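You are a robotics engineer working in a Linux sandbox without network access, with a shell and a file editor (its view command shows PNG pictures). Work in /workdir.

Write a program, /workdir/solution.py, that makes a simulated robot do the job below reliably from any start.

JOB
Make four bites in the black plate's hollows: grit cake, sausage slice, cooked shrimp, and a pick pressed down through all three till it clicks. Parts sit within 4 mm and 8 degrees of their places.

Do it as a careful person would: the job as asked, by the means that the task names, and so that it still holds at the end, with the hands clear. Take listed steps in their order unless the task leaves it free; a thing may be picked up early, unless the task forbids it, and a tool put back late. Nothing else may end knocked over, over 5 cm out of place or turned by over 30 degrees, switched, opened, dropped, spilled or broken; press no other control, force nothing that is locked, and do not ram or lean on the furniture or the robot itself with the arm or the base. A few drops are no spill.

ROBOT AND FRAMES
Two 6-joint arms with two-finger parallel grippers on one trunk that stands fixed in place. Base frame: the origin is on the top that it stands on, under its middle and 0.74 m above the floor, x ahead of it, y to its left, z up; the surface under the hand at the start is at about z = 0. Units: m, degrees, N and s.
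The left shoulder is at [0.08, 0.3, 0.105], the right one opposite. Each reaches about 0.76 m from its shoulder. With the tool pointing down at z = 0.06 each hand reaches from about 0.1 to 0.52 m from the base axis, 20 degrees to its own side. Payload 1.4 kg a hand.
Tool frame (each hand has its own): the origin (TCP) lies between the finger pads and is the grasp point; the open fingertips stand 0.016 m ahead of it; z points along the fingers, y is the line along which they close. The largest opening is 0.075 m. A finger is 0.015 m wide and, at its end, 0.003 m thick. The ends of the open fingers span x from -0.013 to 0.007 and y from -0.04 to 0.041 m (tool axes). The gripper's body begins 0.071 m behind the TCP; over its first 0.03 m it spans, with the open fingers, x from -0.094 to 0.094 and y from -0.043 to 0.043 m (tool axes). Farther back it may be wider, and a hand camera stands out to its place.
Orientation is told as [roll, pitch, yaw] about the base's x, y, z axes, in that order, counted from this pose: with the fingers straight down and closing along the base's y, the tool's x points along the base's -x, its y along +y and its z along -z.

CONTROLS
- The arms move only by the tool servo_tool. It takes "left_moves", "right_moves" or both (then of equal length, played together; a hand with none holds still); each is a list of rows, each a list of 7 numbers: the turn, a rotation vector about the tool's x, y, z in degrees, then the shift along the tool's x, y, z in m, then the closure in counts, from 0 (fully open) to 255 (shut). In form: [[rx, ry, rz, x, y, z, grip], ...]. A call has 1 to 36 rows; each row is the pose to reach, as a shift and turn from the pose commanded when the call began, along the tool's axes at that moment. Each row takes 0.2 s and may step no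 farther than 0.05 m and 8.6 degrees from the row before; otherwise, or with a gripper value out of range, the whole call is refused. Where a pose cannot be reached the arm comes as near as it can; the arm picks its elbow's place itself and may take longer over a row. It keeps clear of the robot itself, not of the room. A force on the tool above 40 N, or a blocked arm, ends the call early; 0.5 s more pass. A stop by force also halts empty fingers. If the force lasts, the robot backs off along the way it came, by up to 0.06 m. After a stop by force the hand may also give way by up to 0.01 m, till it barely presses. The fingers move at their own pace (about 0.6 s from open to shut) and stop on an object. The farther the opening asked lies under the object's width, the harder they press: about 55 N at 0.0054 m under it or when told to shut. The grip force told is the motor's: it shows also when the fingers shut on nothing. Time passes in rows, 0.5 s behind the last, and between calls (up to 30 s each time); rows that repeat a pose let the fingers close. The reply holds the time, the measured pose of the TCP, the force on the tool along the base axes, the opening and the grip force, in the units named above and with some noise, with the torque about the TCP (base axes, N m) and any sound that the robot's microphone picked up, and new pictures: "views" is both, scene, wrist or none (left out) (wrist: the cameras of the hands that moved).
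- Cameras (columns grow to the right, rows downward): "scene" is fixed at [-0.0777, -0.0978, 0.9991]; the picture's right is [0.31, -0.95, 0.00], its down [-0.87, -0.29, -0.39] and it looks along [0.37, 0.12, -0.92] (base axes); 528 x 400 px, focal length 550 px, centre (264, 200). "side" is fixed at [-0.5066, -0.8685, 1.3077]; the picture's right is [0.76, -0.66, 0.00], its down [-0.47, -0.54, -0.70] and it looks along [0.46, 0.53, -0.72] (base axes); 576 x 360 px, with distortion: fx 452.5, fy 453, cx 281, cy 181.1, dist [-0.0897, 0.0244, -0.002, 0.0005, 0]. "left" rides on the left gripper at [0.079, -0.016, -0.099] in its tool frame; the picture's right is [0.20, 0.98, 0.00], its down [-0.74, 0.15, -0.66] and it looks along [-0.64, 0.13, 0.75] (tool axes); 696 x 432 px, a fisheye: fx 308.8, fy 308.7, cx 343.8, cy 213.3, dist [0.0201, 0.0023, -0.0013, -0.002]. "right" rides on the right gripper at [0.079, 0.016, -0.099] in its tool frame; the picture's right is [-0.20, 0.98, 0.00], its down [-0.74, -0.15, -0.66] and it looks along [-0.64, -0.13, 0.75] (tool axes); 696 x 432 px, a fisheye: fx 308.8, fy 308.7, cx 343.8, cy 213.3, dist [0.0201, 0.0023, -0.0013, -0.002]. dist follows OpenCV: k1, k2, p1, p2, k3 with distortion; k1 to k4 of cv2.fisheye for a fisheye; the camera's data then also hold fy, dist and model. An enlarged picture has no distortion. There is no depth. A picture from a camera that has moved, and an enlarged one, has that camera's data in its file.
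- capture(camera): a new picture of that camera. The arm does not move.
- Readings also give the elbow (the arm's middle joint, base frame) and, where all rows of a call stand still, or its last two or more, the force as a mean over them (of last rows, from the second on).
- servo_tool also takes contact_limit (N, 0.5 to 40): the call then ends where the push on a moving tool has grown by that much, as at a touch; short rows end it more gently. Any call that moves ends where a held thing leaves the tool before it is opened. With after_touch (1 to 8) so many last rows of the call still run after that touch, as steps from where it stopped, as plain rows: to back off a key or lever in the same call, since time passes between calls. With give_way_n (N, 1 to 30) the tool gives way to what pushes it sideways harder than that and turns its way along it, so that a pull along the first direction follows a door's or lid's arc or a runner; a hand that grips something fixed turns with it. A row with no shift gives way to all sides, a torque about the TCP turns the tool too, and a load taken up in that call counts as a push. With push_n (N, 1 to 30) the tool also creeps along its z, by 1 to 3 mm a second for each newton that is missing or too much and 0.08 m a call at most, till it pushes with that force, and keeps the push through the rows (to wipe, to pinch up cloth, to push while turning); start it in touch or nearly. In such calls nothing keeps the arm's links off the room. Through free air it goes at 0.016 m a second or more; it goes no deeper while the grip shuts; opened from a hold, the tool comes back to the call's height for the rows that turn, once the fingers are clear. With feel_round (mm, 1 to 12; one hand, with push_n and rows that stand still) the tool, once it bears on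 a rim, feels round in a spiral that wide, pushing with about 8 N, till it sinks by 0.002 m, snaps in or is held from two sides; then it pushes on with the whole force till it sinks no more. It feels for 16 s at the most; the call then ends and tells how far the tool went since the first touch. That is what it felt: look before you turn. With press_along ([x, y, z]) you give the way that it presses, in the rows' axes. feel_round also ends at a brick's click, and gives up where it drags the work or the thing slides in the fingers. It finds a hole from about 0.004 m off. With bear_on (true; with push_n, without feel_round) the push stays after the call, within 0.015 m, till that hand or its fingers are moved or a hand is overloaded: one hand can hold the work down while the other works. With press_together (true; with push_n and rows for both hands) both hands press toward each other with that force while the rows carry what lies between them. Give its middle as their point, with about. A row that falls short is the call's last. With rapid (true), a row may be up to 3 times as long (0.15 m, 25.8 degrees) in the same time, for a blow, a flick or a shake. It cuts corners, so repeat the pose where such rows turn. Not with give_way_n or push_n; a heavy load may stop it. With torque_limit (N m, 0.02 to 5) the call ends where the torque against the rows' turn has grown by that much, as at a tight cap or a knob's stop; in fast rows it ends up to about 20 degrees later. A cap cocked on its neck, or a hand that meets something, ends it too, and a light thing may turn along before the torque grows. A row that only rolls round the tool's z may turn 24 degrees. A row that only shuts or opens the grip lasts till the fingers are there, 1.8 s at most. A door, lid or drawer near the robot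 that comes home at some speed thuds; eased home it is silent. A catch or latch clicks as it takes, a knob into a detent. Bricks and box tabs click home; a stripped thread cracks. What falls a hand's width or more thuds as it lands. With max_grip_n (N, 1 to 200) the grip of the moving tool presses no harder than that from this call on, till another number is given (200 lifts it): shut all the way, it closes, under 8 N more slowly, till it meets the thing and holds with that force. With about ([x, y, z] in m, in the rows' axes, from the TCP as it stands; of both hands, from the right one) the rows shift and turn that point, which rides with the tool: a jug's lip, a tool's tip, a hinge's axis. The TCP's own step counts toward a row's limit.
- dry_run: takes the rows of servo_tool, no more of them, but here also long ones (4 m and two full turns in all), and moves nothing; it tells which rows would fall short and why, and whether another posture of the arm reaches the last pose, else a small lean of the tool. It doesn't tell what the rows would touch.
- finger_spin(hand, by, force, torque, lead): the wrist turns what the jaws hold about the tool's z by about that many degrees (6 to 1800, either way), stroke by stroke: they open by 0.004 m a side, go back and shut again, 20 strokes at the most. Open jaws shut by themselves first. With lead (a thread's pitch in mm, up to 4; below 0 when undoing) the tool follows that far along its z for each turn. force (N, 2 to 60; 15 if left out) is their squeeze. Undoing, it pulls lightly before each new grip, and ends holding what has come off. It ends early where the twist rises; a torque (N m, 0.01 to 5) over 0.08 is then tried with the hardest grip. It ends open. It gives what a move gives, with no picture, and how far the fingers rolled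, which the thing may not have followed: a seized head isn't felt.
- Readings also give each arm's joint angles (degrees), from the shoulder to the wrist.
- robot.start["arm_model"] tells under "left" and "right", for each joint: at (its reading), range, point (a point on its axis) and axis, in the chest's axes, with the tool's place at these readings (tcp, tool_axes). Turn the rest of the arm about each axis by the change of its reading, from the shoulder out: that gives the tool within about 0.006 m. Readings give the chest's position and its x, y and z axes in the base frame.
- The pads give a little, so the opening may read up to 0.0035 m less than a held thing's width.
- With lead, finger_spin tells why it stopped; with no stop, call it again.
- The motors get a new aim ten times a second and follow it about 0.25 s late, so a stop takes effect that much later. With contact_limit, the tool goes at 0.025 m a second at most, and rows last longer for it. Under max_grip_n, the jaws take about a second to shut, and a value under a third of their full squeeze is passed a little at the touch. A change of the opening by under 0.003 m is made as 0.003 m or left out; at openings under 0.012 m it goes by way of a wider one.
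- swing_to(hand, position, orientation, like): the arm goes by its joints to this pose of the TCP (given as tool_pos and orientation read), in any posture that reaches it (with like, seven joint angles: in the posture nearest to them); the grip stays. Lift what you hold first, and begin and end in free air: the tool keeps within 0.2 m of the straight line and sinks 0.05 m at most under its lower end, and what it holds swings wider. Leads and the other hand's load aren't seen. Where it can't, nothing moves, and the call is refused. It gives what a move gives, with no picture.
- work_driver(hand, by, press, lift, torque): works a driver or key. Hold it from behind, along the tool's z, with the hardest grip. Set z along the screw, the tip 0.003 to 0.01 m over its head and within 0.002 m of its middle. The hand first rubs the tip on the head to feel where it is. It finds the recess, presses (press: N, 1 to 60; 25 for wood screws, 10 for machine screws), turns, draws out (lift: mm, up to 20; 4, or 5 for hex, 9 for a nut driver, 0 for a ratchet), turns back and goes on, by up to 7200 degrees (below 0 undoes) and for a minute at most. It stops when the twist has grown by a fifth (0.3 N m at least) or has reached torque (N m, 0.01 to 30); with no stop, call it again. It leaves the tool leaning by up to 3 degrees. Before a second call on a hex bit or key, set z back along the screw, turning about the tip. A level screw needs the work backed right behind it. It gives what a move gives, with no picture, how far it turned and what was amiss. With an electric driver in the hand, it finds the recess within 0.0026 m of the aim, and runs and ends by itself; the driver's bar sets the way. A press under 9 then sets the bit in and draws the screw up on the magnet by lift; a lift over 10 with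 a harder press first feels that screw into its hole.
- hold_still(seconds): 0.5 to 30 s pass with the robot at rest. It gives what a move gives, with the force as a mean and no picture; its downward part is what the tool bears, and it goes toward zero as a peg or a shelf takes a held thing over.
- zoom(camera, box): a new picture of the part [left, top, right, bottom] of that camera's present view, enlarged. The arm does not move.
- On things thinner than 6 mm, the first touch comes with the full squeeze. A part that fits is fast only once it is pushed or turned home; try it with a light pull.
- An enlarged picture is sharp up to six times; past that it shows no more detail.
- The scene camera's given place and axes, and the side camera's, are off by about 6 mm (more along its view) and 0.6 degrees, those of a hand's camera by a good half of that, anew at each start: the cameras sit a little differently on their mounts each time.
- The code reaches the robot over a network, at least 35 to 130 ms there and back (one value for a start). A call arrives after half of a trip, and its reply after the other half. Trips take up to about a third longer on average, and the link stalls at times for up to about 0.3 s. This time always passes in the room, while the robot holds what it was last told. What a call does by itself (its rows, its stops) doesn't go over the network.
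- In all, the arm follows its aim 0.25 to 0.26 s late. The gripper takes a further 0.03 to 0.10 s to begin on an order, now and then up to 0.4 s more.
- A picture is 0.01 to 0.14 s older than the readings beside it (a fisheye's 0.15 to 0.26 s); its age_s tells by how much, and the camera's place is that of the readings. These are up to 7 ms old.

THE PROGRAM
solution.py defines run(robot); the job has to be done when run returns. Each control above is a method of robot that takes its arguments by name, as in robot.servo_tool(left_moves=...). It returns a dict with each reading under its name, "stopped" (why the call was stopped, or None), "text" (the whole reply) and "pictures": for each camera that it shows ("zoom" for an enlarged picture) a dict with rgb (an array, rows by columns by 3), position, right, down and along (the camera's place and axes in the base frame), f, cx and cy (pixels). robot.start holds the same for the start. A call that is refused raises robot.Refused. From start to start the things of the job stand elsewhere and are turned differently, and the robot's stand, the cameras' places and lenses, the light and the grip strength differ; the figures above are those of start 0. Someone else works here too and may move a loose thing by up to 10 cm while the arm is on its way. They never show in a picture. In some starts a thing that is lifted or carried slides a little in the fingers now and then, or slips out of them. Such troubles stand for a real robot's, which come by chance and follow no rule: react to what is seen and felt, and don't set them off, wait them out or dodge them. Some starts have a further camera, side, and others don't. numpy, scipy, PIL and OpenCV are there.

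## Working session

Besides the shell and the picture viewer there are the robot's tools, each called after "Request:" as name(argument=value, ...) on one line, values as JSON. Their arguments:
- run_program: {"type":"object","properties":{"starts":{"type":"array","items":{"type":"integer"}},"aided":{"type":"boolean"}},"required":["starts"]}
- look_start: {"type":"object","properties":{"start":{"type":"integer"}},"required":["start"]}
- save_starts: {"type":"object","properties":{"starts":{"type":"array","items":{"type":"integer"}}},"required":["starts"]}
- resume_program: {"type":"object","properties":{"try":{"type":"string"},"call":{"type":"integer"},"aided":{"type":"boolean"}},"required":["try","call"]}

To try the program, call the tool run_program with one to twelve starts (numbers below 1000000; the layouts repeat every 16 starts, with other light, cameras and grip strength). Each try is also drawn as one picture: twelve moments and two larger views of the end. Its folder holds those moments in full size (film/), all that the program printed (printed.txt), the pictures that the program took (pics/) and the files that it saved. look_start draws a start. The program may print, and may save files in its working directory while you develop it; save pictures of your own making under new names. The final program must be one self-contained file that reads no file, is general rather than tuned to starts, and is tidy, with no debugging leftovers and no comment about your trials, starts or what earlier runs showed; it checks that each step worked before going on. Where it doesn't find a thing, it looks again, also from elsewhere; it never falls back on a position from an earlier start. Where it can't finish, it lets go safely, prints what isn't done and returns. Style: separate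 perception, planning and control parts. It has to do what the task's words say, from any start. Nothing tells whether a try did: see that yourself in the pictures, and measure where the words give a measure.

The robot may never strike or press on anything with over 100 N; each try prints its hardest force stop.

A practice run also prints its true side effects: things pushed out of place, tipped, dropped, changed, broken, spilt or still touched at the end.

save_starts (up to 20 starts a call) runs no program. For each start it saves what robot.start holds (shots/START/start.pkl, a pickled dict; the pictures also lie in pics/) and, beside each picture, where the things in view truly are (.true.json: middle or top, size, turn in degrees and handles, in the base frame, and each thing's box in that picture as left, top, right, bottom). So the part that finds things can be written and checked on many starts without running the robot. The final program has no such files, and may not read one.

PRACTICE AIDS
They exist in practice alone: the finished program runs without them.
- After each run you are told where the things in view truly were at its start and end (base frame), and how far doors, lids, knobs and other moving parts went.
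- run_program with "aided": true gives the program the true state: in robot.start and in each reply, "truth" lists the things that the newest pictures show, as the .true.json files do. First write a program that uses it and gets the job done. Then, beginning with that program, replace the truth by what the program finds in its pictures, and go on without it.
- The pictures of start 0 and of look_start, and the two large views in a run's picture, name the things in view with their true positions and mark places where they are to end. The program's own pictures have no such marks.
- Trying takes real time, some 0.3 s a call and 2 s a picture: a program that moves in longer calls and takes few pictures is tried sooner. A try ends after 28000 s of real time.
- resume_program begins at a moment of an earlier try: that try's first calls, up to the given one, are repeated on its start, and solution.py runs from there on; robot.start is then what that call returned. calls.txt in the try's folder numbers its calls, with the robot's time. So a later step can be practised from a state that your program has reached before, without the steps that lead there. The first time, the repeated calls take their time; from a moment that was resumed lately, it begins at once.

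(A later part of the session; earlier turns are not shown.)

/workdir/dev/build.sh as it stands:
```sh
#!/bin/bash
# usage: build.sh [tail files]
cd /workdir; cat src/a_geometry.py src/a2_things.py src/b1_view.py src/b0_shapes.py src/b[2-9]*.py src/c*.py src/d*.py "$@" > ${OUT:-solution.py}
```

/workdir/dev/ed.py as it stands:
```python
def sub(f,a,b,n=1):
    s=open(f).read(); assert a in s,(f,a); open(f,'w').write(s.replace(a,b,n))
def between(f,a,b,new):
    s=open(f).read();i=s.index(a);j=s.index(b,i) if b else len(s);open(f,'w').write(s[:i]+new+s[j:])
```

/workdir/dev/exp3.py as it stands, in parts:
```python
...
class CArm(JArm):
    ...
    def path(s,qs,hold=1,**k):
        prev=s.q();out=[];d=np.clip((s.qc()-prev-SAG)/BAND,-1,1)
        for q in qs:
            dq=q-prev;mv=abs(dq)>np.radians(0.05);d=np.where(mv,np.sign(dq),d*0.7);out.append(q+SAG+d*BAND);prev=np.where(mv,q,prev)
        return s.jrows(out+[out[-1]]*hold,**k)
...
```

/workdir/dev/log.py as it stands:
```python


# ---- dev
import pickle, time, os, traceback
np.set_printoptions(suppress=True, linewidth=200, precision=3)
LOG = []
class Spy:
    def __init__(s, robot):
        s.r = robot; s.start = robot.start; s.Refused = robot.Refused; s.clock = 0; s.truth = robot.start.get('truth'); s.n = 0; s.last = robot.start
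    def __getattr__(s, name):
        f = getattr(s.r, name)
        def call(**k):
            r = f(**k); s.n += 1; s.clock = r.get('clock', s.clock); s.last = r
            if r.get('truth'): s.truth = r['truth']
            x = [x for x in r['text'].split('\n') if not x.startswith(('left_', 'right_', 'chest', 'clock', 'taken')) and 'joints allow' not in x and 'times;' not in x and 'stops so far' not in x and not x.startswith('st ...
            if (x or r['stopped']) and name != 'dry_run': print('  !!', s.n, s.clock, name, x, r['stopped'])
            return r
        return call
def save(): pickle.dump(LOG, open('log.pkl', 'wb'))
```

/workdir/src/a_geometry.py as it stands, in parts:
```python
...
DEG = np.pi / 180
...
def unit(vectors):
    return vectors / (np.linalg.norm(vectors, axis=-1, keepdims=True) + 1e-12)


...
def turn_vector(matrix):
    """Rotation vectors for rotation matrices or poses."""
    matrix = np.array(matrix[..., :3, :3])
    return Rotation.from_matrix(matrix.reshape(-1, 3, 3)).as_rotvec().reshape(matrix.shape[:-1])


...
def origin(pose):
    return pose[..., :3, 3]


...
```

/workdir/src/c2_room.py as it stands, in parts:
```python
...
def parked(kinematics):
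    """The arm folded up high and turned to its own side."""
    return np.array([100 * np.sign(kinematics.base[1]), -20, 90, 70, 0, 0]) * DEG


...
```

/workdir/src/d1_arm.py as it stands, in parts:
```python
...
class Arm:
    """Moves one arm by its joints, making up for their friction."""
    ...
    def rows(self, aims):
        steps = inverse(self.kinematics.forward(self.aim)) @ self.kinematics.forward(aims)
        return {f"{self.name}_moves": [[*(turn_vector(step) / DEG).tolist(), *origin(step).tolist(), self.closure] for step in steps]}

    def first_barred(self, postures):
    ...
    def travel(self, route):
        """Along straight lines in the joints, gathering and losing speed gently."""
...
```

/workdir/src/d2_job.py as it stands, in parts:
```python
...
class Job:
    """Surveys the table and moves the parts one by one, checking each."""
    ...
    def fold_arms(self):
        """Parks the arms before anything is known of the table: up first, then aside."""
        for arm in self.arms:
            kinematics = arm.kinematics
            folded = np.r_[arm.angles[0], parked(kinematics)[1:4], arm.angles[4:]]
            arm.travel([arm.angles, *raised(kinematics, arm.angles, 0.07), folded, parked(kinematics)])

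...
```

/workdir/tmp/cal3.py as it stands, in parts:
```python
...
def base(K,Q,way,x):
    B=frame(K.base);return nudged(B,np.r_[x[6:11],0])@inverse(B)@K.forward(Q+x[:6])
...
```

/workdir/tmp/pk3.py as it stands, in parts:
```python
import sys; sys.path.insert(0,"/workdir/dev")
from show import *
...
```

```bash
cd /workdir; cat src/a_geometry.py src/a2_things.py src/b1_view.py src/b0_shapes.py
```

```text
"""Builds four shrimp and grit bites on the black plate.

The file has four parts: geometry (poses, sizes), perception (pictures to poses), planning (grasps
and routes) and control (the arms and the steps of the job). Lengths are in metres and angles in
radians. A pose is a 4 x 4 matrix; a part's pose lies in the middle of its underside.
"""
import contextlib
import copy
import itertools
import re
from collections import namedtuple
from dataclasses import dataclass

import cv2
import numpy as np
from scipy.ndimage import gaussian_filter1d
from scipy.optimize import least_squares, linear_sum_assignment
from scipy.sparse.csgraph import dijkstra
from scipy.spatial.transform import Rotation

# ======================================================================================== geometry

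DEG = np.pi / 180
UP = np.array([0.0, 0.0, 1.0])


def unit(vectors):
    return vectors / (np.linalg.norm(vectors, axis=-1, keepdims=True) + 1e-12)


def turn(vector):
    """Rotation matrices for rotation vectors."""
    vector = np.array(vector, float)
    return Rotation.from_rotvec(vector.reshape(-1, 3)).as_matrix().reshape(vector.shape + (3,))


def turn_vector(matrix):
    """Rotation vectors for rotation matrices or poses."""
    matrix = np.array(matrix[..., :3, :3])
    return Rotation.from_matrix(matrix.reshape(-1, 3, 3)).as_rotvec().reshape(matrix.shape[:-1])


def frame(position=(0, 0, 0), axes=np.eye(3)):
    position, axes = np.asarray(position, float), np.asarray(axes, float)
    pose = np.zeros(np.broadcast_shapes(position.shape[:-1], axes.shape[:-2]) + (4, 4))
    pose[..., :3, :3], pose[..., :3, 3], pose[..., 3, 3] = axes, position, 1
    return pose


def level(position, yaw=0.0):
    """An upright pose."""
    return frame(position, turn(np.multiply.outer(yaw, UP)))


def inverse(pose):
    return np.linalg.inv(pose)


def origin(pose):
    return pose[..., :3, 3]


def heading(pose):
    return np.arctan2(pose[..., 1, 0] - pose[..., 0, 1], pose[..., 0, 0] + pose[..., 1, 1])


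def tilt(pose):
    return np.arccos(np.clip(pose[..., 2, 2], -1, 1))


def apply(pose, points):
    return np.asarray(points, float) @ np.swapaxes(pose[..., :3, :3], -1, -2) + (
        origin(pose)[..., None, :] if pose.ndim > 2 else origin(pose))


def shifted(pose, shift):
    return frame(origin(pose) + shift, pose[..., :3, :3])


def nudged(pose, step):
    """The pose shifted by step[:3] and turned about its origin by step[3:], both in base axes."""
    return frame(origin(pose) + step[..., :3], turn(step[..., 3:]) @ pose[..., :3, :3])


def difference(pose, other):
    """The step that nudges other to pose."""
    spin = turn_vector(pose[..., :3, :3] @ np.swapaxes(other[..., :3, :3], -1, -2))
    return np.concatenate([origin(pose) - origin(other), spin], -1)


def apart(pose, other):
    """Distance as seen from above."""
    return np.linalg.norm((origin(pose) - origin(other))[..., :2], axis=-1)


def wrap(angle):
    return (angle + np.pi) % (2 * np.pi) - np.pi


def ring(radius, height, count=48):
    angles = np.arange(count) * 2 * np.pi / count
    return np.column_stack([radius * np.cos(angles), radius * np.sin(angles), np.full(count, height)])


@dataclass(frozen=True)
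class Kind:
    name: str
    radius: float
    height: float
    seat: float  # the height of its underside in a finished bite
    width: float  # the grip's opening on it
    force: float  # of the grip, in N
    clearance: float  # of the fingertips over its underside
    lift: float  # how far it goes straight up and down
    lean: float  # of the hand, where there is a choice


CAKE = Kind("grit cake", 0.026, 0.020, 0.007, 0.048, 3.0, 0.0075, 0.045, 5 * DEG)
SAUSAGE = Kind("sausage slice", 0.021, 0.010, 0.027, 0.039, 2.5, 0.0025, 0.045, 5 * DEG)
SHRIMP = Kind("shrimp", 0.022, 0.015, 0.037, 0.039, 3.0, 0.002, 0.045, 5 * DEG)
PICK = Kind("pick", 0.007, 0.078, 0.011, 0.013, 40.0, 0.059, 0.056, 15 * DEG)
KINDS = (CAKE, SAUSAGE, SHRIMP, PICK)

# The recipe card's steps: which part goes into which hollows, counted from the left.
STEPS = [(CAKE, (0, 1, 2, 3)), *[(kind, hollows) for hollows in ((0,), (1, 2, 3)) for kind in KINDS[1:]]]
SHRIMP_TURN = 119 * DEG  # of its open side from the plate's x, as the card draws it

PLATE_SIZE = np.array([0.324, 0.092, 0.012])
PLATE_CORNER = 0.0203
HOLLOWS = np.array([[x, 0, 0] for x in (-0.117, -0.039, 0.039, 0.117)])  # the plate's x points to the robot's right
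HOLLOW_RADIUS = 0.0295
HOLE_RADIUS = 0.0033
TRAY_FLOOR, HOLDER_FLOOR = 0.004, 0.005
STANDS = {SHRIMP: (0.05, 0.001), PICK: (0.032, 0.03)}  # radius and height of the piece of tray or holder under one part
PICK_HEAD = 0.069  # its middle, from the tip
CARD_WIDTH, CARD_LENGTH, CARD_LEAN = 0.42, 0.297, 32 * DEG
WALL_BEHIND_CARD = 0.19

FULL_OPENING = 0.075
FINGERS_DOWN = np.diag([-1.0, 1.0, -1.0])
PAD_POINT = np.array([-0.001, 0, 0.012])  # in tool axes; it meets a held part's axis


@dataclass(eq=False)
class Part:
    kind: Kind
    pose: np.ndarray
    score: float = 0.0


# ====================================================================================== perception

def camera_pose(picture):
    axes = np.column_stack([picture["right"], picture["down"], picture["along"]])
    return frame(picture["position"], turn(turn_vector(axes)))


def blur(image, sigma):
    return cv2.GaussianBlur(image, (0, 0), sigma)


def ramp(values, low, high):
    return np.clip((values - low) / (high - low), 0, 1)


def sample(image, pixels, outside=np.nan):
    """The image's values at pixel positions of any shape."""
    columns, rows = np.nan_to_num(pixels, nan=-9).astype(np.float32).reshape(-1, pixels.shape[-2], 2).transpose(2, 0, 1)
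    values = cv2.remap(image, columns, rows, cv2.INTER_LINEAR, borderValue=(outside,) * 4)
    return values.reshape(pixels.shape[:-1] + image.shape[2:])


class View:
    """A picture and the pose of its camera."""

    def __init__(self, picture, pose=None, on_hand=False):
        self.rgb = picture["rgb"].astype(np.float32)
        self.pose = camera_pose(picture) if pose is None else pose
        self.focal = np.array([picture["f"], picture.get("fy", picture["f"])])
        self.centre = np.array([picture["cx"], picture["cy"]]) - 0.5
        self.fisheye = picture["dist"] if picture.get("model") == "fisheye" else None
        self.hidden = np.zeros(self.rgb.shape[:2], np.uint8)
        if self.fisheye is not None:
            self.hidden[:] = 1
            cv2.circle(self.hidden, np.int32(self.centre).tolist(), int(0.475 * self.rgb.shape[1]), 0, -1)
        if on_hand:
            self.hidden[int(self.centre[1] + 0.34 * self.focal[1]):] = 1
        self.colours = np.where(self.hidden[..., None], np.nan, hues(blur(self.rgb, 0.8)))

    def without(self, pieces, margin=3):
        """The same view with what these pieces cover left out."""
        view = copy.copy(self)
        view.hidden = self.hidden | self.covering(pieces, margin)
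        view.colours = np.where(view.hidden[..., None], np.nan, self.colours)
        return view

    def project(self, points):
        local = apply(inverse(self.pose), points)
        if self.fisheye is None:
            return local[..., :2] / np.maximum(local[..., 2:], 1e-3) * self.focal + self.centre
        aside = np.linalg.norm(local[..., :2], axis=-1, keepdims=True) + 1e-12
        angle = np.minimum(np.arctan2(aside, local[..., 2:]), 1.5)
        return local[..., :2] / aside * angle * np.polyval([*self.fisheye[::-1], 1], angle ** 2) * self.focal + self.centre

    def scale(self, point):
        """Pixels to a metre at this point."""
        return self.focal[0] / np.linalg.norm(point - origin(self.pose))

    def covering(self, pieces, margin=0):
        """A mask of convex pieces, each given by points."""
        mask = np.zeros_like(self.hidden)
        for piece in pieces:
            hull = cv2.convexHull(np.int32(self.project(piece).clip(-2000, 3000) * 8))
            cv2.fillConvexPoly(mask, hull, 1, shift=3)
        return cv2.dilate(mask, cv2.getStructuringElement(cv2.MORPH_ELLIPSE, (2 * margin + 1,) * 2))


def hues(rgb):
    """Redness, yellowness and lightness, on a scale that shadows only shift in lightness."""
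    red, green, blue = np.log(np.maximum(rgb, 0) + 4).transpose(2, 0, 1)
    return np.dstack([red - green, green - blue, np.log(rgb.mean(2).clip(0) + 4)])


class TopView:
    """A level plane of a view as seen from straight above, in colours that count from the table's."""

    STEP = 0.0015
    CORNER, SIZE = np.array([-0.2, -0.75]), (600, 1000)

    def __init__(self, view, height, table=None):
        self.view, self.height = view, height
        rows, columns = np.mgrid[:self.SIZE[1], :self.SIZE[0]]
        self.points = self.place(np.dstack([columns, rows]))
        pixels = view.project(self.points)
        steep = (origin(view.pose) - self.points)[..., 2] > 0.3 * np.linalg.norm(origin(view.pose) - self.points, axis=-1)
        self.seen = steep & (sample(view.hidden, pixels, 1) == 0)
        colours = hues(sample(blur(view.rgb, 0.5), pixels, 0))
        middle = self.seen & (abs(self.points[..., 0] - 0.25) < 0.25)
        self.table = np.median(colours[middle], axis=0) if table is None else table
        self.red, self.yellow, self.light = ((colours - self.table) * self.seen[..., None]).transpose(2, 0, 1)

    def place(self, cells):
        return np.concatenate([self.CORNER + self.STEP * cells, np.full(cells.shape[:-1] + (1,), self.height)], -1)

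    @classmethod
    def cells(cls, points):
        return (points[..., :2] - cls.CORNER) / cls.STEP

    def bare(self):
        """Where the table itself shows."""
        odd = (abs(self.red) > 0.12) | (abs(self.yellow) > 0.14) | (self.light < -1.1)
        return self.seen & (cv2.morphologyEx(np.uint8(odd), cv2.MORPH_OPEN, np.ones((5, 5))) == 0)

    def response(self, image, reach, inside, outside, yaw=0.0, shrink=1):
        """Everywhere, the image's mean over a pattern's inside less that over its outside; both test x and y."""
        step = self.STEP * shrink
        y, x = np.mgrid[-int(reach / step):int(reach / step) + 1, -int(reach / step):int(reach / step) + 1] * step
        x, y = x * np.cos(yaw) + y * np.sin(yaw), y * np.cos(yaw) - x * np.sin(yaw)
        kernel = inside(x, y) / inside(x, y).sum() - outside(x, y) / outside(x, y).sum()
        small = cv2.resize(image.astype(np.float32), None, fx=1 / shrink, fy=1 / shrink, interpolation=cv2.INTER_AREA)
        return cv2.resize(cv2.filter2D(small, -1, kernel, borderType=cv2.BORDER_CONSTANT), self.SIZE)

    def disc_response(self, image, inside, outside):
        """The same for two rings, each given by its inner and outer radius."""
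        def band(low, high):
            return lambda x, y: (np.hypot(x, y) >= low) & (np.hypot(x, y) <= high)
        return self.response(image, max(*inside, *outside), band(*inside), band(*outside))

    def peaks(self, scores, least, spacing, yaws=(0.0,)):
        """Poses and scores of the local maxima, best first; scores holds one layer for each yaw."""
        best = np.max(scores, axis=0) * self.seen
        found = []
        while best.max() > least and len(found) < 12:
            row, column = np.unravel_index(best.argmax(), best.shape)
            yaw = yaws[np.argmax([layer[row, column] for layer in scores])]
            found.append((level(self.points[row, column], yaw), float(best[row, column])))
            cv2.circle(best, (int(column), int(row)), int(spacing / self.STEP), 0, -1)
        return found


class Shape:
    """A thing as convex pieces, each given by points, and the rims of its dark holes.

    colour weighs redness, yellowness and lightness so that the thing, or each piece, stands out by about 1.
    Only the part of the outline within the span of heights is looked for.
    """

    def __init__(self, pieces, colour, step, rims=(), span=(-1, 1)):
        self.pieces, self.step, self.rims, self.span = pieces, step, rims, span
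        self.colours = np.broadcast_to(colour, (len(pieces), 3))

    def edges(self, view, pose):
        """Points on its edges in its own frame, the outward normals in the picture and the colour inside."""
        eye = origin(inverse(pose) @ view.pose)
        ahead = np.vstack(self.pieces).mean(0) - eye
        aside = np.cross(ahead, np.eye(3)[abs(ahead).argmin()])
        axes = np.array([aside, np.cross(ahead, aside), ahead])

        def flat(points):
            local = (points - eye) @ unit(axes).T
            return local[:, :2] / local[:, 2:]

        hulls = [piece[cv2.convexHull(np.float32(flat(piece) * 1e3), returnPoints=False)[:, 0]] for piece in self.pieces]
        walks = [self.walk(hull) for hull in hulls]
        points, tangents = np.concatenate(walks, axis=1)
        colours = np.repeat(self.colours, [len(walk[0]) for walk in walks], axis=0)
        free, spots = (points[:, 2] > self.span[0]) & (points[:, 2] < self.span[1]), flat(points)
        for hull in map(flat, hulls):
            sides, offsets = np.roll(hull, -1, 0) - hull, spots[:, None] - hull
            depth = (sides[:, 0] * offsets[..., 1] - sides[:, 1] * offsets[..., 0]) / np.linalg.norm(sides, axis=1)
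            free &= depth.min(1) < 1e-5
        points, tangents, colours = points[free], tangents[free], colours[free]
        for rim, least, most in self.rims:
            outward = unit(rim - rim.mean(0))
            facing = np.sum(outward * unit(eye - rim), axis=1)
            shown = (facing > least) & (facing < most)
            points, tangents = np.vstack([points, rim[shown]]), np.vstack([tangents, np.cross(outward[shown], UP)])
        along = view.project(apply(pose, points + 1e-4 * tangents)) - view.project(apply(pose, points))
        normals = unit(along[:, ::-1] * [1, -1])
        return points, normals, np.vstack([colours, np.tile(DARK, (len(points) - len(colours), 1))])

    def walk(self, corners):
        """Evenly spaced points round a closed line, and its direction at each."""
        sides = np.roll(corners, -1, 0) - corners
        lengths = np.linalg.norm(sides, axis=1)
        marks = np.arange(self.step / 2, lengths.sum(), self.step)
        side = np.searchsorted(np.cumsum(lengths), marks)
        tangents = sides[side] / lengths[side, None]
        return corners[side] + (marks - np.cumsum(lengths)[side] + lengths[side])[:, None] * tangents, tangents

    def solid(self, pose):
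        return [apply(pose, piece) for piece in self.pieces]


def lathe(profile, squash=1.0):
    """Points on a round body, from pairs of radius and height."""
    return np.vstack([ring(*pair) for pair in profile]) * [1, squash, 1]


def ball(x, y, z, radius):
    return lathe([(radius * np.cos(angle), radius * np.sin(angle)) for angle in np.linspace(-70, 70, 8) * DEG])[::3] + [x, y, z]


def plate_body():
    half = PLATE_SIZE[:2] / 2 - PLATE_CORNER
    body = lathe([(PLATE_CORNER, 0), (PLATE_CORNER, 0.011), (PLATE_CORNER - 0.001, PLATE_SIZE[2])])
    return np.vstack([body + [x * half[0], y * half[1], 0] for x in (-1, 1) for y in (-1, 1)])


def fingers(opening):
    """Both fingers in the tool's frame."""
    finger = FINGER + [0, opening / 2, 0]
    return Shape([piece * [1, side, 1] for piece in (finger[:7], finger[4:]) for side in (-1, 1)], DARK, 0.001)


DARK = np.array([0, 0, -4.0])
FINGER = 1e-3 * np.array([
    [5.4, 0, 15.8], [5.6, 2.8, 16.6], [-5.1, 0, 15.9], [-17.8, 0, 1.8], [5.9, 7.7, -11.4], [5.5, 0.8, -10.9],
    [-29.5, 0.9, -10.4], [6.2, 22.3, -46.9], [3, 26.7, -53.2], [-52.8, 1.8, -46.8], [5.6, 3.7, -55.9], [-25.5, 29, -66]])
# A shrimp is a row of balls (x, y, z, radius) round its curl, which opens towards x, and a flat tail fan.
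SHRIMP_BALLS = 1e-3 * np.array([
    [10.3, 10.0, 7.4, 7.3], [4.9, 13.0, 7.2, 8.2], [-1.0, 13.5, 7.0, 8.6], [-6.2, 11.8, 6.8, 8.9], [-10.4, 8.7, 6.6, 8.3],
    [-12.9, 4.3, 6.4, 7.7], [-13.8, -0.6, 6.1, 7.1], [-12.8, -5.6, 5.5, 6.4], [-9.9, -9.8, 5.0, 5.7], [-5.5, -12.8, 4.5, 5.0],
    [-0.2, -13.9, 3.9, 4.2], [5.4, -12.7, 3.4, 3.4]])
SHRIMP_FAN = 1e-3 * np.array([[7.4, -17.9, 2.2], [9.2, -9.4, 2.1], [20.6, -9.3, 2.1], [21, -15.6, 2.7], [18.8, -19.9, 2.8], [13.6, -25, 2]])

CARD_SHAPE = Shape([np.array([[up * np.sin(CARD_LEAN), side * CARD_WIDTH / 2, up * np.cos(CARD_LEAN)]
                              for up in (0, CARD_LENGTH) for side in (-1, 1)])], (-2, -4, 1), 0.005)
PLATE_OUTLINE = Shape([plate_body()], (-3, -3, 0), 0.004)
PLATE_SHAPE = Shape([plate_body()], (-3, -3, 0), 0.003, [
    rim for hollow in HOLLOWS
    for rim in ((ring(0.0295, 0.012) + hollow, -0.15, 1), (ring(0.0279, 0.0107) + hollow, -1, -0.3))], (0.01, 1))
SHAPES = {
    CAKE: Shape([lathe([(0.025, 0), (0.0262, 0.003), (0.0262, 0.017), (0.025, 0.020)])], (-1, 4, 0), 0.0015, [(ring(HOLE_RADIUS, CAKE.height), -1, 1)]),
    SAUSAGE: Shape([lathe([(0.021, 0.0088), (0.0205, 0.010)])], (3, 0, 0), 0.0015, [(ring(HOLE_RADIUS, SAUSAGE.height), -1, 1)]),
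    SHRIMP: Shape([np.vstack([ball(*first), ball(*second)]) for first, second in zip(SHRIMP_BALLS, SHRIMP_BALLS[1:])]
                  + [SHRIMP_FAN], (3, 2, 0), 0.0015),
    PICK: Shape([lathe([(0.004, 0.060), (0.007, 0.064), (0.007, 0.074), (0.004, 0.078)])], (2, 0, 0), 0.001),
}
SHRIMP_ON_SLICE = Shape(SHAPES[SHRIMP].pieces, (2, 0, 2), 0.0015)
PICK_SHAFT = lathe([(0.0004, 0), (0.002, 0.009), (0.002, 0.061)])
# The grip squashes the outline of a cake or slice, so only its hole counts while it is held.
HELD_SHAPES = {**SHAPES, PICK: Shape([*SHAPES[PICK].pieces, PICK_SHAFT], [(2, 0, 0), (-1, 2.5, 0)], 0.001, span=(-1, 0.067)),
               **{kind: Shape(SHAPES[kind].pieces, DARK, 0.01, SHAPES[kind].rims, (0, 0)) for kind in (CAKE, SAUSAGE)}}
```

```bash
cd /workdir; cat src/b2_find.py src/b3_fit.py src/b4_calibrate.py src/b5_measure.py
```

```text
def rounded_box(x, y, half_length, half_width, corner):
    """Distance from a rectangle with rounded corners, negative inside."""
    return upright_distance(abs(x) - half_length + corner, abs(y) - half_width + corner) - corner


def find_plate(top):
    """The best match for the plate and its score."""
    grey = ramp(-top.yellow, 0.06, 0.15) * ramp(-top.light, -0.25, 0.0)

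    def outline(x, y):
        return rounded_box(x, y, *PLATE_SIZE[:2] / 2, PLATE_CORNER)

    def between_hollows(x, y):
        return np.min([np.hypot(x - hollow[0], y) for hollow in HOLLOWS], axis=0) > HOLLOW_RADIUS

    yaws = np.arange(-180, 0, 3) * DEG
    scores = [top.response(grey * (1 + ramp(-top.light, 0.0, 0.3)) / 2, 0.19, lambda x, y: (outline(x, y) < 0) & between_hollows(x, y),
                           lambda x, y: abs(outline(x, y) - 0.008) < 0.008, yaw, 2) for yaw in yaws]
    pose, score = top.peaks(scores, -1, 0.1, yaws)[0]
    return shifted(pose, -top.height * UP), score


def find_card(top):
    """The middle of the recipe card's lower edge, with x towards the wall, and its score."""
    white = ramp(-top.yellow, 0.04, 0.11) * ramp(top.light, -0.35, -0.15)

    def inside(x, y):
        return (x > 0) & (x < 0.13) & (abs(y) < CARD_WIDTH / 2) & ((x < 0.03) | (abs(y) < 0.04))

    def outside(x, y):
        return (x > -0.012) & (x < 0.03) & (abs(y) < CARD_WIDTH / 2 + 0.04) & ~inside(x, y)

    yaws = np.arange(-30, 31, 3) * DEG
    return top.peaks([top.response(white, 0.27, inside, outside, yaw, 2) for yaw in yaws], -1, 0.1, yaws)[0]


def shrimp_cover(x, y, grow=0.0):
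    """Whether points of a shrimp's own frame lie under it."""
    discs = [*SHRIMP_BALLS, [*SHRIMP_FAN.mean(0), 0.0065]]
    return np.min([np.hypot(x - disc[0], y - disc[1]) - disc[3] for disc in discs], axis=0) < grow


def find_parts(view, table):
    """Everything that looks like a part, best first."""
    found = []

    def add(kind, top, foot, scores, least, yaws=(0.0,)):
        for pose, score in top.peaks(scores, least, 1.6 * kind.radius + 0.01, yaws):
            found.append(Part(kind, shifted(pose, (foot - top.height) * UP), score))

    for kind in (CAKE, SAUSAGE):
        top = TopView(view, kind.height, table)
        if kind is CAKE:
            looks = [ramp(top.yellow - top.red, 0.06, 0.18)]
        else:
            looks = [ramp(top.red, 0.12, 0.3), ramp(np.hypot(top.red, top.yellow), 0.06, 0.16) * (top.yellow < top.red + 0.02)]
        disc = np.max([top.disc_response(look, kind.radius * np.array([0.3, 0.9]), kind.radius * np.array([1.15, 1.5]))
                       for look in looks], axis=0)
        hole = top.disc_response(top.light, (0.006, 0.011), (0, 0.0025))
        hole = cv2.dilate(ramp(hole, 0.05, 0.3), np.ones((5, 5)))
        add(kind, top, 0.0, [disc * (0.3 + 0.7 * hole)], 0.4)

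    top = TopView(view, TRAY_FLOOR + 0.009, table)
    orange = ramp(top.red, 0.05, 0.25) * ramp(top.light, -0.9, -0.5)
    yaws = np.arange(0, 360, 12) * DEG
    add(SHRIMP, top, TRAY_FLOOR, [top.response(orange, 0.035, shrimp_cover, lambda x, y: ~shrimp_cover(x, y, 0.001) & shrimp_cover(x, y, 0.009), yaw)
                                  for yaw in yaws], 0.4, yaws)

    top = TopView(view, HOLDER_FLOOR + PICK_HEAD, table)
    head = top.disc_response(ramp(top.red, 0.45, 0.8), (0, 0.006), (0.013, 0.018))
    add(PICK, top, HOLDER_FLOOR, [head], 0.4)
    return sorted(found, key=lambda part: -part.score)


# A measured pose, how uncertain it is, and the share of the thing's edges that were met.
Fit = namedtuple("Fit", "pose covariance support")


def find_edges(view, pixels, normals, colours, reach):
    """How far out along each normal the thing's colour ends, and how plainly."""
    smooth = np.clip(reach / 8, 1.0, 2.0)
    offsets = np.arange(-reach - 2.5 * smooth, reach + 2.5 * smooth, 0.5)
    spots = pixels[:, None] + offsets[:, None] * normals[:, None]
    profiles = np.sum(sample(view.colours, spots) * colours[:, None], -1)
    steps = -gaussian_filter1d(profiles, 2 * smooth, order=1, truncate=2.5) * 6 * smooth
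    best = np.argmax(np.nan_to_num(steps) * np.clip(1 - (offsets / (reach + 1)) ** 2 / 2, 0, 1) * (abs(offsets) <= reach), axis=1)
    each = np.arange(len(best))
    sharp = np.linalg.norm(gaussian_filter1d(sample(view.rgb, spots), 1.6, axis=1, order=1, truncate=2.5), axis=-1)
    peak = np.argmax(np.nan_to_num(sharp) * (abs(offsets - offsets[best, None]) <= 1.5), axis=1).clip(1, len(offsets) - 2)
    before, top, after = (sharp[each, peak + index] for index in (-1, 0, 1))
    between = np.clip(0.25 * (after - before) / np.maximum(2 * top - before - after, 1e-6), -0.25, 0.25)
    return offsets[peak] + between, np.nan_to_num(steps[each, best] + 0 * between)


def search(view, shape, pose, reach, turns=(0.0,)):
    """The pose, shifted within its level plane and turned, at which the shape's edges match best; and the match."""
    step = max(reach / 16, 0.001)
    marks = np.arange(-reach, reach + step / 2, step)
    shifts = np.array([(x, y, 0) for x in marks for y in marks if np.hypot(x, y) <= reach + step / 2])
    gap = max(0.7 * step * view.scale(origin(pose)), 2.0)
    best = -np.inf, pose
    for angle in turns:
        turned = nudged(pose, np.r_[0, 0, 0, angle * UP])
        points, normals, colours = (values[::2] for values in shape.edges(view, turned))
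        pixels = view.project(apply(turned, points) + shifts[:, None])
        steps = np.sum((sample(view.colours, pixels - gap * normals) - sample(view.colours, pixels + gap * normals)) * colours, -1)
        matches = np.nansum(np.tanh(1.5 * steps), axis=1) / (np.isfinite(steps).sum(1) + 0.25 * len(points))
        if matches.max() > best[0]:
            best = matches.max(), shifted(turned, shifts[matches.argmax()])
    return best[1], best[0]


def refine(view, shape, pose, doubt, reaches=(10, 6, 4, 3, 3), expected=None):
    """Fits the shape's edges to the picture's; doubt is the covariance of the expected pose."""
    expected, known = pose if expected is None else expected, np.linalg.inv(doubt)
    for reach in reaches:
        points, normals, colours = shape.edges(view, pose)
        pixels = view.project(apply(pose, points))
        offsets, strengths = find_edges(view, pixels, normals, colours, reach)
        met = strengths > 0.25
        moved = view.project(apply(nudged(pose, 1e-5 * np.eye(6)), points))
        motion = np.sum((moved - pixels) * normals, -1).T[met] / 1e-5
        noise, step = max(reach / 4, 1.0), np.zeros(6)
        for scale in (4, 2, 1, 1, 1):
            trust = 1 / (1 + ((offsets[met] - motion @ step) / (scale * noise)) ** 2) / (2 * noise) ** 2
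            information = motion.T @ (motion * trust[:, None]) + known
            step = np.linalg.solve(information, motion.T @ (trust * offsets[met]) + known @ difference(expected, pose))
        pose = nudged(pose, step)
    in_view = np.isfinite(sample(view.colours, pixels[:, None] + [[-5], [5]] * normals[:, None])).all((1, 2))
    support = np.sum(in_view[met] & (abs(offsets[met] - motion @ step) < 2.5)) / (in_view.sum() + min(0.1 * len(points), 12))
    return Fit(pose, np.linalg.inv(information), support)


def spread(sideways, upright, tilt_by, turn_by):
    """A pose's covariance, from lengths and degrees."""
    return np.diag([sideways, sideways, upright, tilt_by * DEG, tilt_by * DEG, turn_by * DEG]) ** 2


# What is usual for an arm's errors and how far they stray: joint offsets, its foot's shift and tilt, its camera's turn.
USUAL_ERRORS = np.r_[np.array([0, 0.1, 0.4, 0, 0, 0]) * DEG, 0, 0, -0.001, 0, -DEG, 0, np.zeros(3)]
ERROR_SPREAD = np.r_[np.array([0.4, 0.35, 0.35, 2.5, 1.5, 3]) * DEG, 0.012, 0.003, 0.002, 0.15 * DEG, 0.35 * DEG, 1e-4,
                     np.full(3, 0.3 * DEG)]

Snapshot = namedtuple("Snapshot", "picture angles opening")


def hand_view(snapshot, kinematics, mount):
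    """A hand camera's picture from where it truly was taken, less the fingers."""
    tool = kinematics.tool(snapshot.angles)
    return View(snapshot.picture, tool @ mount, on_hand=True).without(fingers(snapshot.opening).solid(tool), 4)


def find_mount(snapshots, mount):
    """The camera's pose in the tool's frame, from the open fingers as they stand out in all the pictures."""
    brightest = np.percentile([snapshot.picture["rgb"] for snapshot in snapshots], 85, axis=0)
    view, shape = View({**snapshots[0].picture, "rgb": brightest}, mount, on_hand=True), fingers(snapshots[0].opening)
    fit = refine(view, shape, search(view, shape, np.eye(4), 0.012)[0], spread(0.004, 0.004, 0.3, 0.3),
                 (20, 12, 8, 6, 4, 3, 3), np.eye(4))
    return inverse(fit.pose) @ mount, fit.support


def calibrate(snapshots, kinematics, mount, plate, leeway):
    """Sets the arm's errors so that all its views agree on the plate, which lies within leeway of the given pose.

    Returns the camera's mount, the plate's pose and each view's misfit.
    """
    angles = np.array([snapshot.angles for snapshot in snapshots])
    usual, spreads = np.r_[USUAL_ERRORS, 0, 0, 0], np.r_[ERROR_SPREAD, leeway, leeway, leeway / 0.2]

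    def model(errors):
        kinematics.set_errors(errors[:6], errors[6:12])
        return nudged(np.eye(4), np.r_[0, 0, 0, errors[12:15]]) @ mount, nudged(plate, np.r_[errors[15:17], 0, 0, 0, errors[17]])

    def misfits(errors):
        camera, pose = model(errors)
        return np.einsum("nij,nj->ni", weights, difference(kinematics.tool(angles) @ camera @ sightings, pose))

    errors = usual
    for slack in (6, 2, 1):
        camera, pose = model(errors)
        views = [hand_view(snapshot, kinematics, camera) for snapshot in snapshots]
        if slack > 2:
            fits = [refine(view, PLATE_OUTLINE, search(view, PLATE_OUTLINE, pose, 0.05, np.arange(-6, 7, 3) * DEG)[0],
                           spread(0.02, 0.02, 3, 3), (40, 30, 20, 12, 8), pose) for view in views]
        else:
            fits = [refine(view, PLATE_SHAPE, pose, spread(0.004, 0.004, 1, 1), (8 * slack, 8, 5, 3, 3)) for view in views]
        sightings = np.array([inverse(view.pose) @ fit.pose for view, fit in zip(views, fits)])
        scatter = slack ** 2 * spread(0.0004, 0.0004, 0.12, 0.1)
        weights = np.array([np.linalg.cholesky(np.linalg.inv(fit.covariance + scatter)).T for fit in fits])
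        errors = least_squares(lambda errors: np.r_[misfits(errors).ravel(), (errors - usual) / spreads], errors,
                               x_scale=spreads, loss="soft_l1", f_scale=2).x
    misfit = np.linalg.norm(misfits(errors), axis=1)
    return *model(errors), np.where([fit.support > 0.5 for fit in fits], misfit, np.inf)


SURE, VERY_SURE = 0.5, 0.75  # the share of its edges that must be met for a thing that is expected, and for a new one


def trial_turns(kind):
    return np.arange(-24, 25, 8) * DEG if kind is SHRIMP else (0.0,)


def measure_part(view, part, reach, height_doubt=0.0015):
    """A part that stands within reach of where it is expected. Its score is the share of its edges that were met."""
    shape = SHRIMP_ON_SLICE if part.kind is SHRIMP and origin(part.pose)[2] > 0.03 else SHAPES[part.kind]
    pose = search(view, shape, part.pose, reach, trial_turns(part.kind))[0]
    fit = refine(view, shape, pose, spread(0.01, height_doubt, 0.1, 20 if part.kind is SHRIMP else 0.01))
    return Part(part.kind, level(origin(fit.pose), heading(fit.pose)), fit.support)


def measure_held(view, part, tool):
    """A part in the fingers, which may have slid and turned between the pads."""
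    shape, across, upward = HELD_SHAPES[part.kind], tool[:3, 1], part.pose[:3, 2]
    axes = np.column_stack([np.cross(across, upward), across, upward])
    lever = apply(tool, PAD_POINT) - origin(part.pose)
    turns = np.array({SHRIMP: (0.5, 1, 6), PICK: (1.5, 4, 0.01)}.get(part.kind, (0.01,) * 3)) * DEG
    freedom = np.block([[axes, np.cross(lever, axes.T).T], [0 * axes, axes]]) * [0.0007, 0.0007, 0.002, *turns]
    if part.kind is PICK:
        starts, reaches = shifted(part.pose, np.outer([0, -0.004, -0.008], upward)), (24, 16, 10, 6, 4, 3, 3)
    else:
        starts, reaches = [search(view, shape, part.pose, 0.01, trial_turns(part.kind))[0]], (10, 6, 4, 3, 3)
    fit = max((refine(view, shape, start, freedom @ freedom.T, reaches, part.pose) for start in starts), key=lambda fit: fit.support)
    return Part(part.kind, fit.pose, fit.support)


def measure_plate(view, plate):
    """The plate in a hand's view, near where it is expected."""
    pose = search(view, PLATE_SHAPE, plate, 0.012)[0]
    return refine(view, PLATE_SHAPE, pose, spread(0.004, 0.0015, 0.1, 1))


def solids(parts):
    return [piece for part in parts for piece in HELD_SHAPES[part.kind].solid(part.pose)]


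def is_among(part, others):
    return any(apart(part.pose, other.pose) < 0.02 for other in others)
```

```bash
cd /workdir; cat > tmp/dr.py <<'EOF'

def run(robot):
    job=Job(robot); job.fold_arms()
    for arm in job.arms:
        K=arm.kinematics; s=np.sign(K.base[1])
        print(arm.name,K.low/DEG,K.high/DEG)
        p=parked(K)
        arm.travel([arm.angles,np.array([0*s,-15,90,70,0,20])*DEG])
        for sh in (-20,-15,-10,0):
            for el in (90,):
                g=p.copy(); g[1]=sh*DEG; g[2]=el*DEG
                q=np.linspace(arm.angles,g,37)[1:]
                t=robot.dry_run(**arm.rows(q))['text']
                print(sh,el,[l for l in t.split('\n') if 'short' in l or 'reach' in l or 'would' in l])
        for az in (-170,-140,-120,-100,-90,-80,-60,60,80,90,100,120,140,170):
            g=p.copy(); g[0]=az*DEG
            t=robot.dry_run(**arm.rows(g[None]))['text']
            print(az,[l for l in t.split('\n') if 'short' in l or 'reach' in l or 'would' in l])
        arm.travel([arm.angles,p])
        print(arm.angles/DEG)
EOF
dev/build.sh tmp/dr.py
```

```text
(no output)
```

Request:
run_program(starts=[1])

```text
start 1: the program ran to its end; ended at 32 s after 44 calls; force stops 0; side effects: none; picture: runs/027_start1/film.png
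truly, at the start (base frame, m): long stoneware plate middle [0.271, -0.075, 0.006], turned -92.0 degrees; grit cake middle [0.065, 0.146, 0.01], turned -45.0 degrees; sausage slice middle [0.392, 0.276, 0.005], turned -129.0 degrees; cooked shrimp middle [0.406, 0.034, 0.011], turned -75.0 degrees; grit cake middle [0.284, 0.254, 0.01], turned 34.0 degrees; sausage slice middle [0.477, 0.253, 0.005], turned -11.0 degrees; cooked shrimp middle [0.415, -0.044, 0.011], turned 15.0 degrees; grit cake middle [0.405, 0.159, 0.01], turned 113.0 degrees; sausage slice middle [0.13, -0.066, 0.005], turned -106.0 degrees; cooked shrimp middle [0.421, -0.12, 0.011], turned 130.0 degrees; grit cake middle [0.137, 0.037, 0.01], turned -50.0 degrees; sausage slice middle [0.137, -0.161, 0.005], turned -157.0 degrees; cooked shrimp middle [0.428, -0.198, 0.011], turned -155.0 degrees; bamboo pick middle [0.245, -0.339, 0.044], turned -98.0 degrees; bamboo pick middle [0.291, -0.345, 0.044], turned -98.0 degrees; bamboo pick middle [0.337, -0.352, 0.044], turned -98.0 degrees
truly, at the end (base frame, m): long stoneware plate middle [0.271, -0.075, 0.006], turned -92.0 degrees; grit cake middle [0.065, 0.146, 0.01], turned -45.0 degrees; sausage slice middle [0.392, 0.276, 0.005], turned -129.0 degrees; cooked shrimp middle [0.406, 0.034, 0.011], turned -75.0 degrees; grit cake middle [0.284, 0.254, 0.01], turned 34.0 degrees; sausage slice middle [0.477, 0.253, 0.005], turned -11.0 degrees; cooked shrimp middle [0.415, -0.044, 0.011], turned 15.0 degrees; grit cake middle [0.405, 0.159, 0.01], turned 113.0 degrees; sausage slice middle [0.13, -0.066, 0.005], turned -106.0 degrees; cooked shrimp middle [0.421, -0.12, 0.011], turned 130.0 degrees; grit cake middle [0.137, 0.037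, 0.01], turned -50.0 degrees; sausage slice middle [0.137, -0.161, 0.005], turned -157.0 degrees; cooked shrimp middle [0.428, -0.198, 0.011], turned -155.0 degrees; bamboo pick middle [0.245, -0.339, 0.044], turned -98.0 degrees; bamboo pick middle [0.291, -0.345, 0.044], turned -98.0 degrees; bamboo pick middle [0.337, -0.352, 0.044], turned -98.0 degrees
]
80 ['every row is in reach']
90 ['every row is in reach']
100 ["right hand would fall short: row 1 (row 1: the arm would meet the robot's body; short by 0.009 m and 2.0 degrees; no clear posture reaches the last pose from here; it does with the tool turned by [-24.0, 12.0, 14.0] degrees about the base axes)"]
120 ["right hand would fall short: row 1 (row 1: the arm would meet the robot's body; short by 0.008 m and 1.0 degrees; no clear posture reaches the last pose from here; it does with the tool turned by [13.0, -2.0, -7.0] degrees about the base axes)"]
140 ['every row is in reach']
170 ['right hand would fall short: row 1 (row 1: joint 4 at its end (1 is at the shoulder); short by 0.437 m and 114.0 degrees; another posture of the arm reaches the last pose)']
[-1.00246259e+02 -1.99140657e+01  9.00375687e+01  7.00964552e+01
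 -4.25993285e-01  4.48091863e-02]
left [-172.99536362  -88.0141111   -11.73946372  -74.24396075  -87.99752537
 -118.00380431] [148.00463638 117.9858889  161.26053628 101.75603925  88.00247463
 117.99619569]
-20 90 ['every row is in reach']
-15 90 ['every row is in reach']
-10 90 ['every row is in reach']
0 90 ['every row is in reach']
-170 ['left hand would fall short: row 1 (row 1: joint 4 at its end (1 is at the shoulder); short by 0.449 m and 135.0 degrees; another posture of the arm reaches the last pose)']
-140 ['every row is in reach']
-120 ["left hand would fall short: row 1 (row 1: the arm would meet the robot's body; short by 0.006 m and 2.0 degrees; no clear posture reaches the last pose from here; it does with the tool turned by [-13.0, -2.0, 7.0] degrees about the base axes)"]
-100 ["left hand would fall short: row 1 (row 1: the arm would meet the robot's body; short by 0.009 m and 2.0 degrees; no clear posture reaches the last pose from here; it does with the tool turned by [4.0, 23.0, -19.0] degrees about the base axes)"]
-90 ['every row is in reach']
-80 ['every row is in reach']
-60 ['every row is in reach']
60 ['every row is in reach']
80 ['every row is in reach']
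90 ['every row is in reach']
100 ['every row is in reach']
120 ['every row is in reach']
140 ['every row is in reach']
170 ['left hand would fall short: row 1 (row 1: joint 4 at its end (1 is at the shoulder); short by 0.434 m and 115.0 degrees; no clear posture reaches the last pose from here; it does with the tool turned by [23.0, -4.0, -19.0] degrees about the base axes)']
[ 99.54711374 -19.83392401  88.6688715   69.24545139   0.29215281
   0.10902931]
```

```bash
cd /workdir; head -22 runs/027_start1/printed.txt | cut -c1-250; cat > tmp/dr.py <<'EOF'

_fb=Arm.first_barred
def fb(self,q):
    r=_fb(self,q)
    if r is not None:
        print('aim',self.aim/DEG,'angles',self.angles/DEG); print(q[[0,r,-1]]/DEG)
        print(self.robot.dry_run(**self.rows(q))['text'])
        print(self.robot.dry_run(**self.rows(q[-1:]))['text'])
        print(self.robot.dry_run(**self.rows(q[::4]))['text'])
        print(np.array(self.rows(q)[self.name+'_moves']))
        raise SystemError
    return r
Arm.first_barred=fb
EOF
dev/build.sh dev/log.py dev/trace.py tmp/dr.py
```

```text
right [-147.99889557  -87.98926821  -11.77808148  -74.22441838  -87.9995293
 -118.0076608 ] [173.00110443 118.01073179 161.22191852 101.77558162  88.0004707
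 117.9923392 ]
-20 90 ['every row is in reach']
-15 90 ['every row is in reach']
-10 90 ['every row is in reach']
0 90 ['every row is in reach']
-170 ['right hand would fall short: row 1 (row 1: joint 4 at its end (1 is at the shoulder); short by 0.455 m and 134.0 degrees; no clear posture reaches the last pose from here; it does with the tool turned by [-23.0, -4.0, 19.0] degrees about the b
-140 ['every row is in reach']
-120 ['every row is in reach']
-100 ['every row is in reach']
-90 ['every row is in reach']
-80 ['every row is in reach']
-60 ['every row is in reach']
60 ['every row is in reach']
80 ['every row is in reach']
90 ['every row is in reach']
100 ["right hand would fall short: row 1 (row 1: the arm would meet the robot's body; short by 0.009 m and 2.0 degrees; no clear posture reaches the last pose from here; it does with the tool turned by [-24.0, 12.0, 14.0] degrees about the base axes)
120 ["right hand would fall short: row 1 (row 1: the arm would meet the robot's body; short by 0.008 m and 1.0 degrees; no clear posture reaches the last pose from here; it does with the tool turned by [13.0, -2.0, -7.0] degrees about the base axes)"
140 ['every row is in reach']
170 ['right hand would fall short: row 1 (row 1: joint 4 at its end (1 is at the shoulder); short by 0.437 m and 114.0 degrees; another posture of the arm reaches the last pose)']
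[-1.00246259e+02 -1.99140657e+01  9.00375687e+01  7.00964552e+01
```

Request:
run_program(starts=[1])

```text
start 1: the program ran to its end; ended at 43 s after 52 calls; force stops 0; side effects: none; picture: runs/028_start1/film.png
truly, at the start (base frame, m): long stoneware plate middle [0.271, -0.075, 0.006], turned -92.0 degrees; grit cake middle [0.065, 0.146, 0.01], turned -45.0 degrees; sausage slice middle [0.392, 0.276, 0.005], turned -129.0 degrees; cooked shrimp middle [0.406, 0.034, 0.011], turned -75.0 degrees; grit cake middle [0.284, 0.254, 0.01], turned 34.0 degrees; sausage slice middle [0.477, 0.253, 0.005], turned -11.0 degrees; cooked shrimp middle [0.415, -0.044, 0.011], turned 15.0 degrees; grit cake middle [0.405, 0.159, 0.01], turned 113.0 degrees; sausage slice middle [0.13, -0.066, 0.005], turned -106.0 degrees; cooked shrimp middle [0.421, -0.12, 0.011], turned 130.0 degrees; grit cake middle [0.137, 0.037, 0.01], turned -50.0 degrees; sausage slice middle [0.137, -0.161, 0.005], turned -157.0 degrees; cooked shrimp middle [0.428, -0.198, 0.011], turned -155.0 degrees; bamboo pick middle [0.245, -0.339, 0.044], turned -98.0 degrees; bamboo pick middle [0.291, -0.345, 0.044], turned -98.0 degrees; bamboo pick middle [0.337, -0.352, 0.044], turned -98.0 degrees
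truly, at the end (base frame, m): long stoneware plate middle [0.271, -0.075, 0.006], turned -92.0 degrees; grit cake middle [0.065, 0.146, 0.01], turned -45.0 degrees; sausage slice middle [0.392, 0.276, 0.005], turned -129.0 degrees; cooked shrimp middle [0.406, 0.034, 0.011], turned -75.0 degrees; grit cake middle [0.284, 0.254, 0.01], turned 34.0 degrees; sausage slice middle [0.477, 0.253, 0.005], turned -11.0 degrees; cooked shrimp middle [0.415, -0.044, 0.011], turned 15.0 degrees; grit cake middle [0.405, 0.159, 0.01], turned 113.0 degrees; sausage slice middle [0.13, -0.066, 0.005], turned -106.0 degrees; cooked shrimp middle [0.421, -0.12, 0.011], turned 130.0 degrees; grit cake middle [0.137, 0.037, 0.01], turned -50.0 degrees; sausage slice middle [0.137, -0.161, 0.005], turned -157.0 degrees; cooked shrimp middle [0.428, -0.198, 0.011], turned -155.0 degrees; bamboo pick middle [0.245, -0.339, 0.044], turned -98.0 degrees; bamboo pick middle [0.291, -0.345, 0.044], turned -98.0 degrees; bamboo pick middle [0.337, -0.352, 0.044], turned -98.0 degrees
 0.   ]
 [  38.9     12.396   96.966    0.168    0.121   -0.1      0.   ]
 [  41.519   12.831  102.265    0.173    0.132   -0.105    0.   ]
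 [  44.217   13.244  107.531    0.177    0.144   -0.11     0.   ]
 [  47.002   13.637  112.759    0.181    0.156   -0.114    0.   ]
 [  49.88    14.01   117.943    0.184    0.168   -0.119    0.   ]
 [  52.859   14.367  123.077    0.186    0.181   -0.123    0.   ]
 [  55.948   14.709  128.155    0.188    0.194   -0.128    0.   ]
 [  59.155   15.037  133.168    0.189    0.207   -0.132    0.   ]
 [  62.49    15.355  138.108    0.19     0.22    -0.136    0.   ]
 [  65.965   15.664  142.965    0.19     0.233   -0.14     0.   ]
 [  69.592   15.968  147.727    0.19     0.246   -0.144    0.   ]
 [  73.383   16.269  152.383    0.189    0.26    -0.147    0.   ]
 [  77.353   16.571  156.918    0.187    0.274   -0.151    0.   ]
 [ -80.146  -16.594 -158.598    0.184    0.287   -0.154    0.   ]
 [ -79.199  -15.854 -152.644    0.181    0.301   -0.157    0.   ]
 [ -78.27   -15.155 -146.682    0.177    0.315   -0.16     0.   ]
 [ -77.36   -14.499 -140.713    0.173    0.328   -0.163    0.   ]
 [ -76.469  -13.885 -134.736    0.168    0.342   -0.166    0.   ]
 [ -75.597  -13.313 -128.755    0.162    0.356   -0.169    0.   ]]
Traceback (most recent call last):
  File "solution.py", line 1723, in run
    try: _run(r)
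         ~~~~^^^
  File "solution.py", line 1630, in run
    job.work()
    ~~~~~~~~^^
  File "solution.py", line 1614, in work
    self.take_stock()
    ~~~~~~~~~~~~~~~^^
  File "solution.py", line 1593, in take_stock
    self.calibrate_arm(arm)
    ~~~~~~~~~~~~~~~~~~^^^^^
  File "solution.py", line 1419, in calibrate_arm
    self.park()
    ~~~~~~~~~^^
  File "solution.py", line 1326, in park
    self.go(self.busy, parked(self.busy.kinematics))
    ~~~~~~~^^^^^^^^^^^^^^^^^^^^^^^^^^^^^^^^^^^^^^^^^
  File "solution.py", line 1318, in go
    route = plan_route(self.world.space(arm.kinematics, slack=slack), arm.angles, posture, arm.opening, load, arm.barred_leg)
  File "solution.py", line 855, in plan_route
    if second == 1 and room.min() > 1 and cost.max() == 0 and barred_leg(ends) is None:
                                                              ~~~~~~~~~~^^^^^^
  File "solution.py", line 1148, in barred_leg
    index = self.first_barred(np.vstack([np.linspace(*leg, each + 1)[1:] for leg in zip(route, route[1:])]))
  File "solution.py", line 1737, in fb
    raise SystemError
SystemError
calls 52 clock 42.5 real 42 cpu 6
```

```bash
cd /workdir; grep -n "would fall" runs/028_start1/printed.txt | cut -c1-300; python - <<'EOF'
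import sys; sys.path.insert(0,"/workdir/dev")
from ed import *
sub('src/a_geometry.py','''def frame(position=''','''def unwound(vectors):
    """A series of rotation vectors that goes on past a half turn without a jump."""
    series = [np.zeros(3)]
    for vector in vectors:
        series.append(min(vector, vector - 2 * np.pi * unit(vector), key=lambda other: np.linalg.norm(other - series[-1])))
    return np.array(series[1:])


def frame(position=''')
sub('src/d1_arm.py','''        return {f"{self.name}_moves": [[*(turn_vector(step) / DEG).tolist(), *origin(step).tolist(), self.closure] for step in steps]}
''','''        poses = np.hstack([unwound(turn_vector(steps)) / DEG, origin(steps)])
        return {f"{self.name}_moves": [[*pose, self.closure] for pose in poses.tolist()]}
''')
EOF
dev/build.sh dev/log.py dev/trace.py
```

```text
5:right hand would fall short: row 31 (row 31: joint 4 at its end (1 is at the shoulder); short by 0.013 m and 280.0 degrees; another posture of the arm reaches the last pose)
6:right hand would fall short: row 1 (row 1: joint 4 at its end (1 is at the shoulder); short by 0.415 m and 146.0 degrees; another posture of the arm reaches the last pose)
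7:right hand would fall short: row 9 (row 9: joint 4 at its end (1 is at the shoulder); short by 0.046 m and 268.0 degrees; another posture of the arm reaches the last pose)
```

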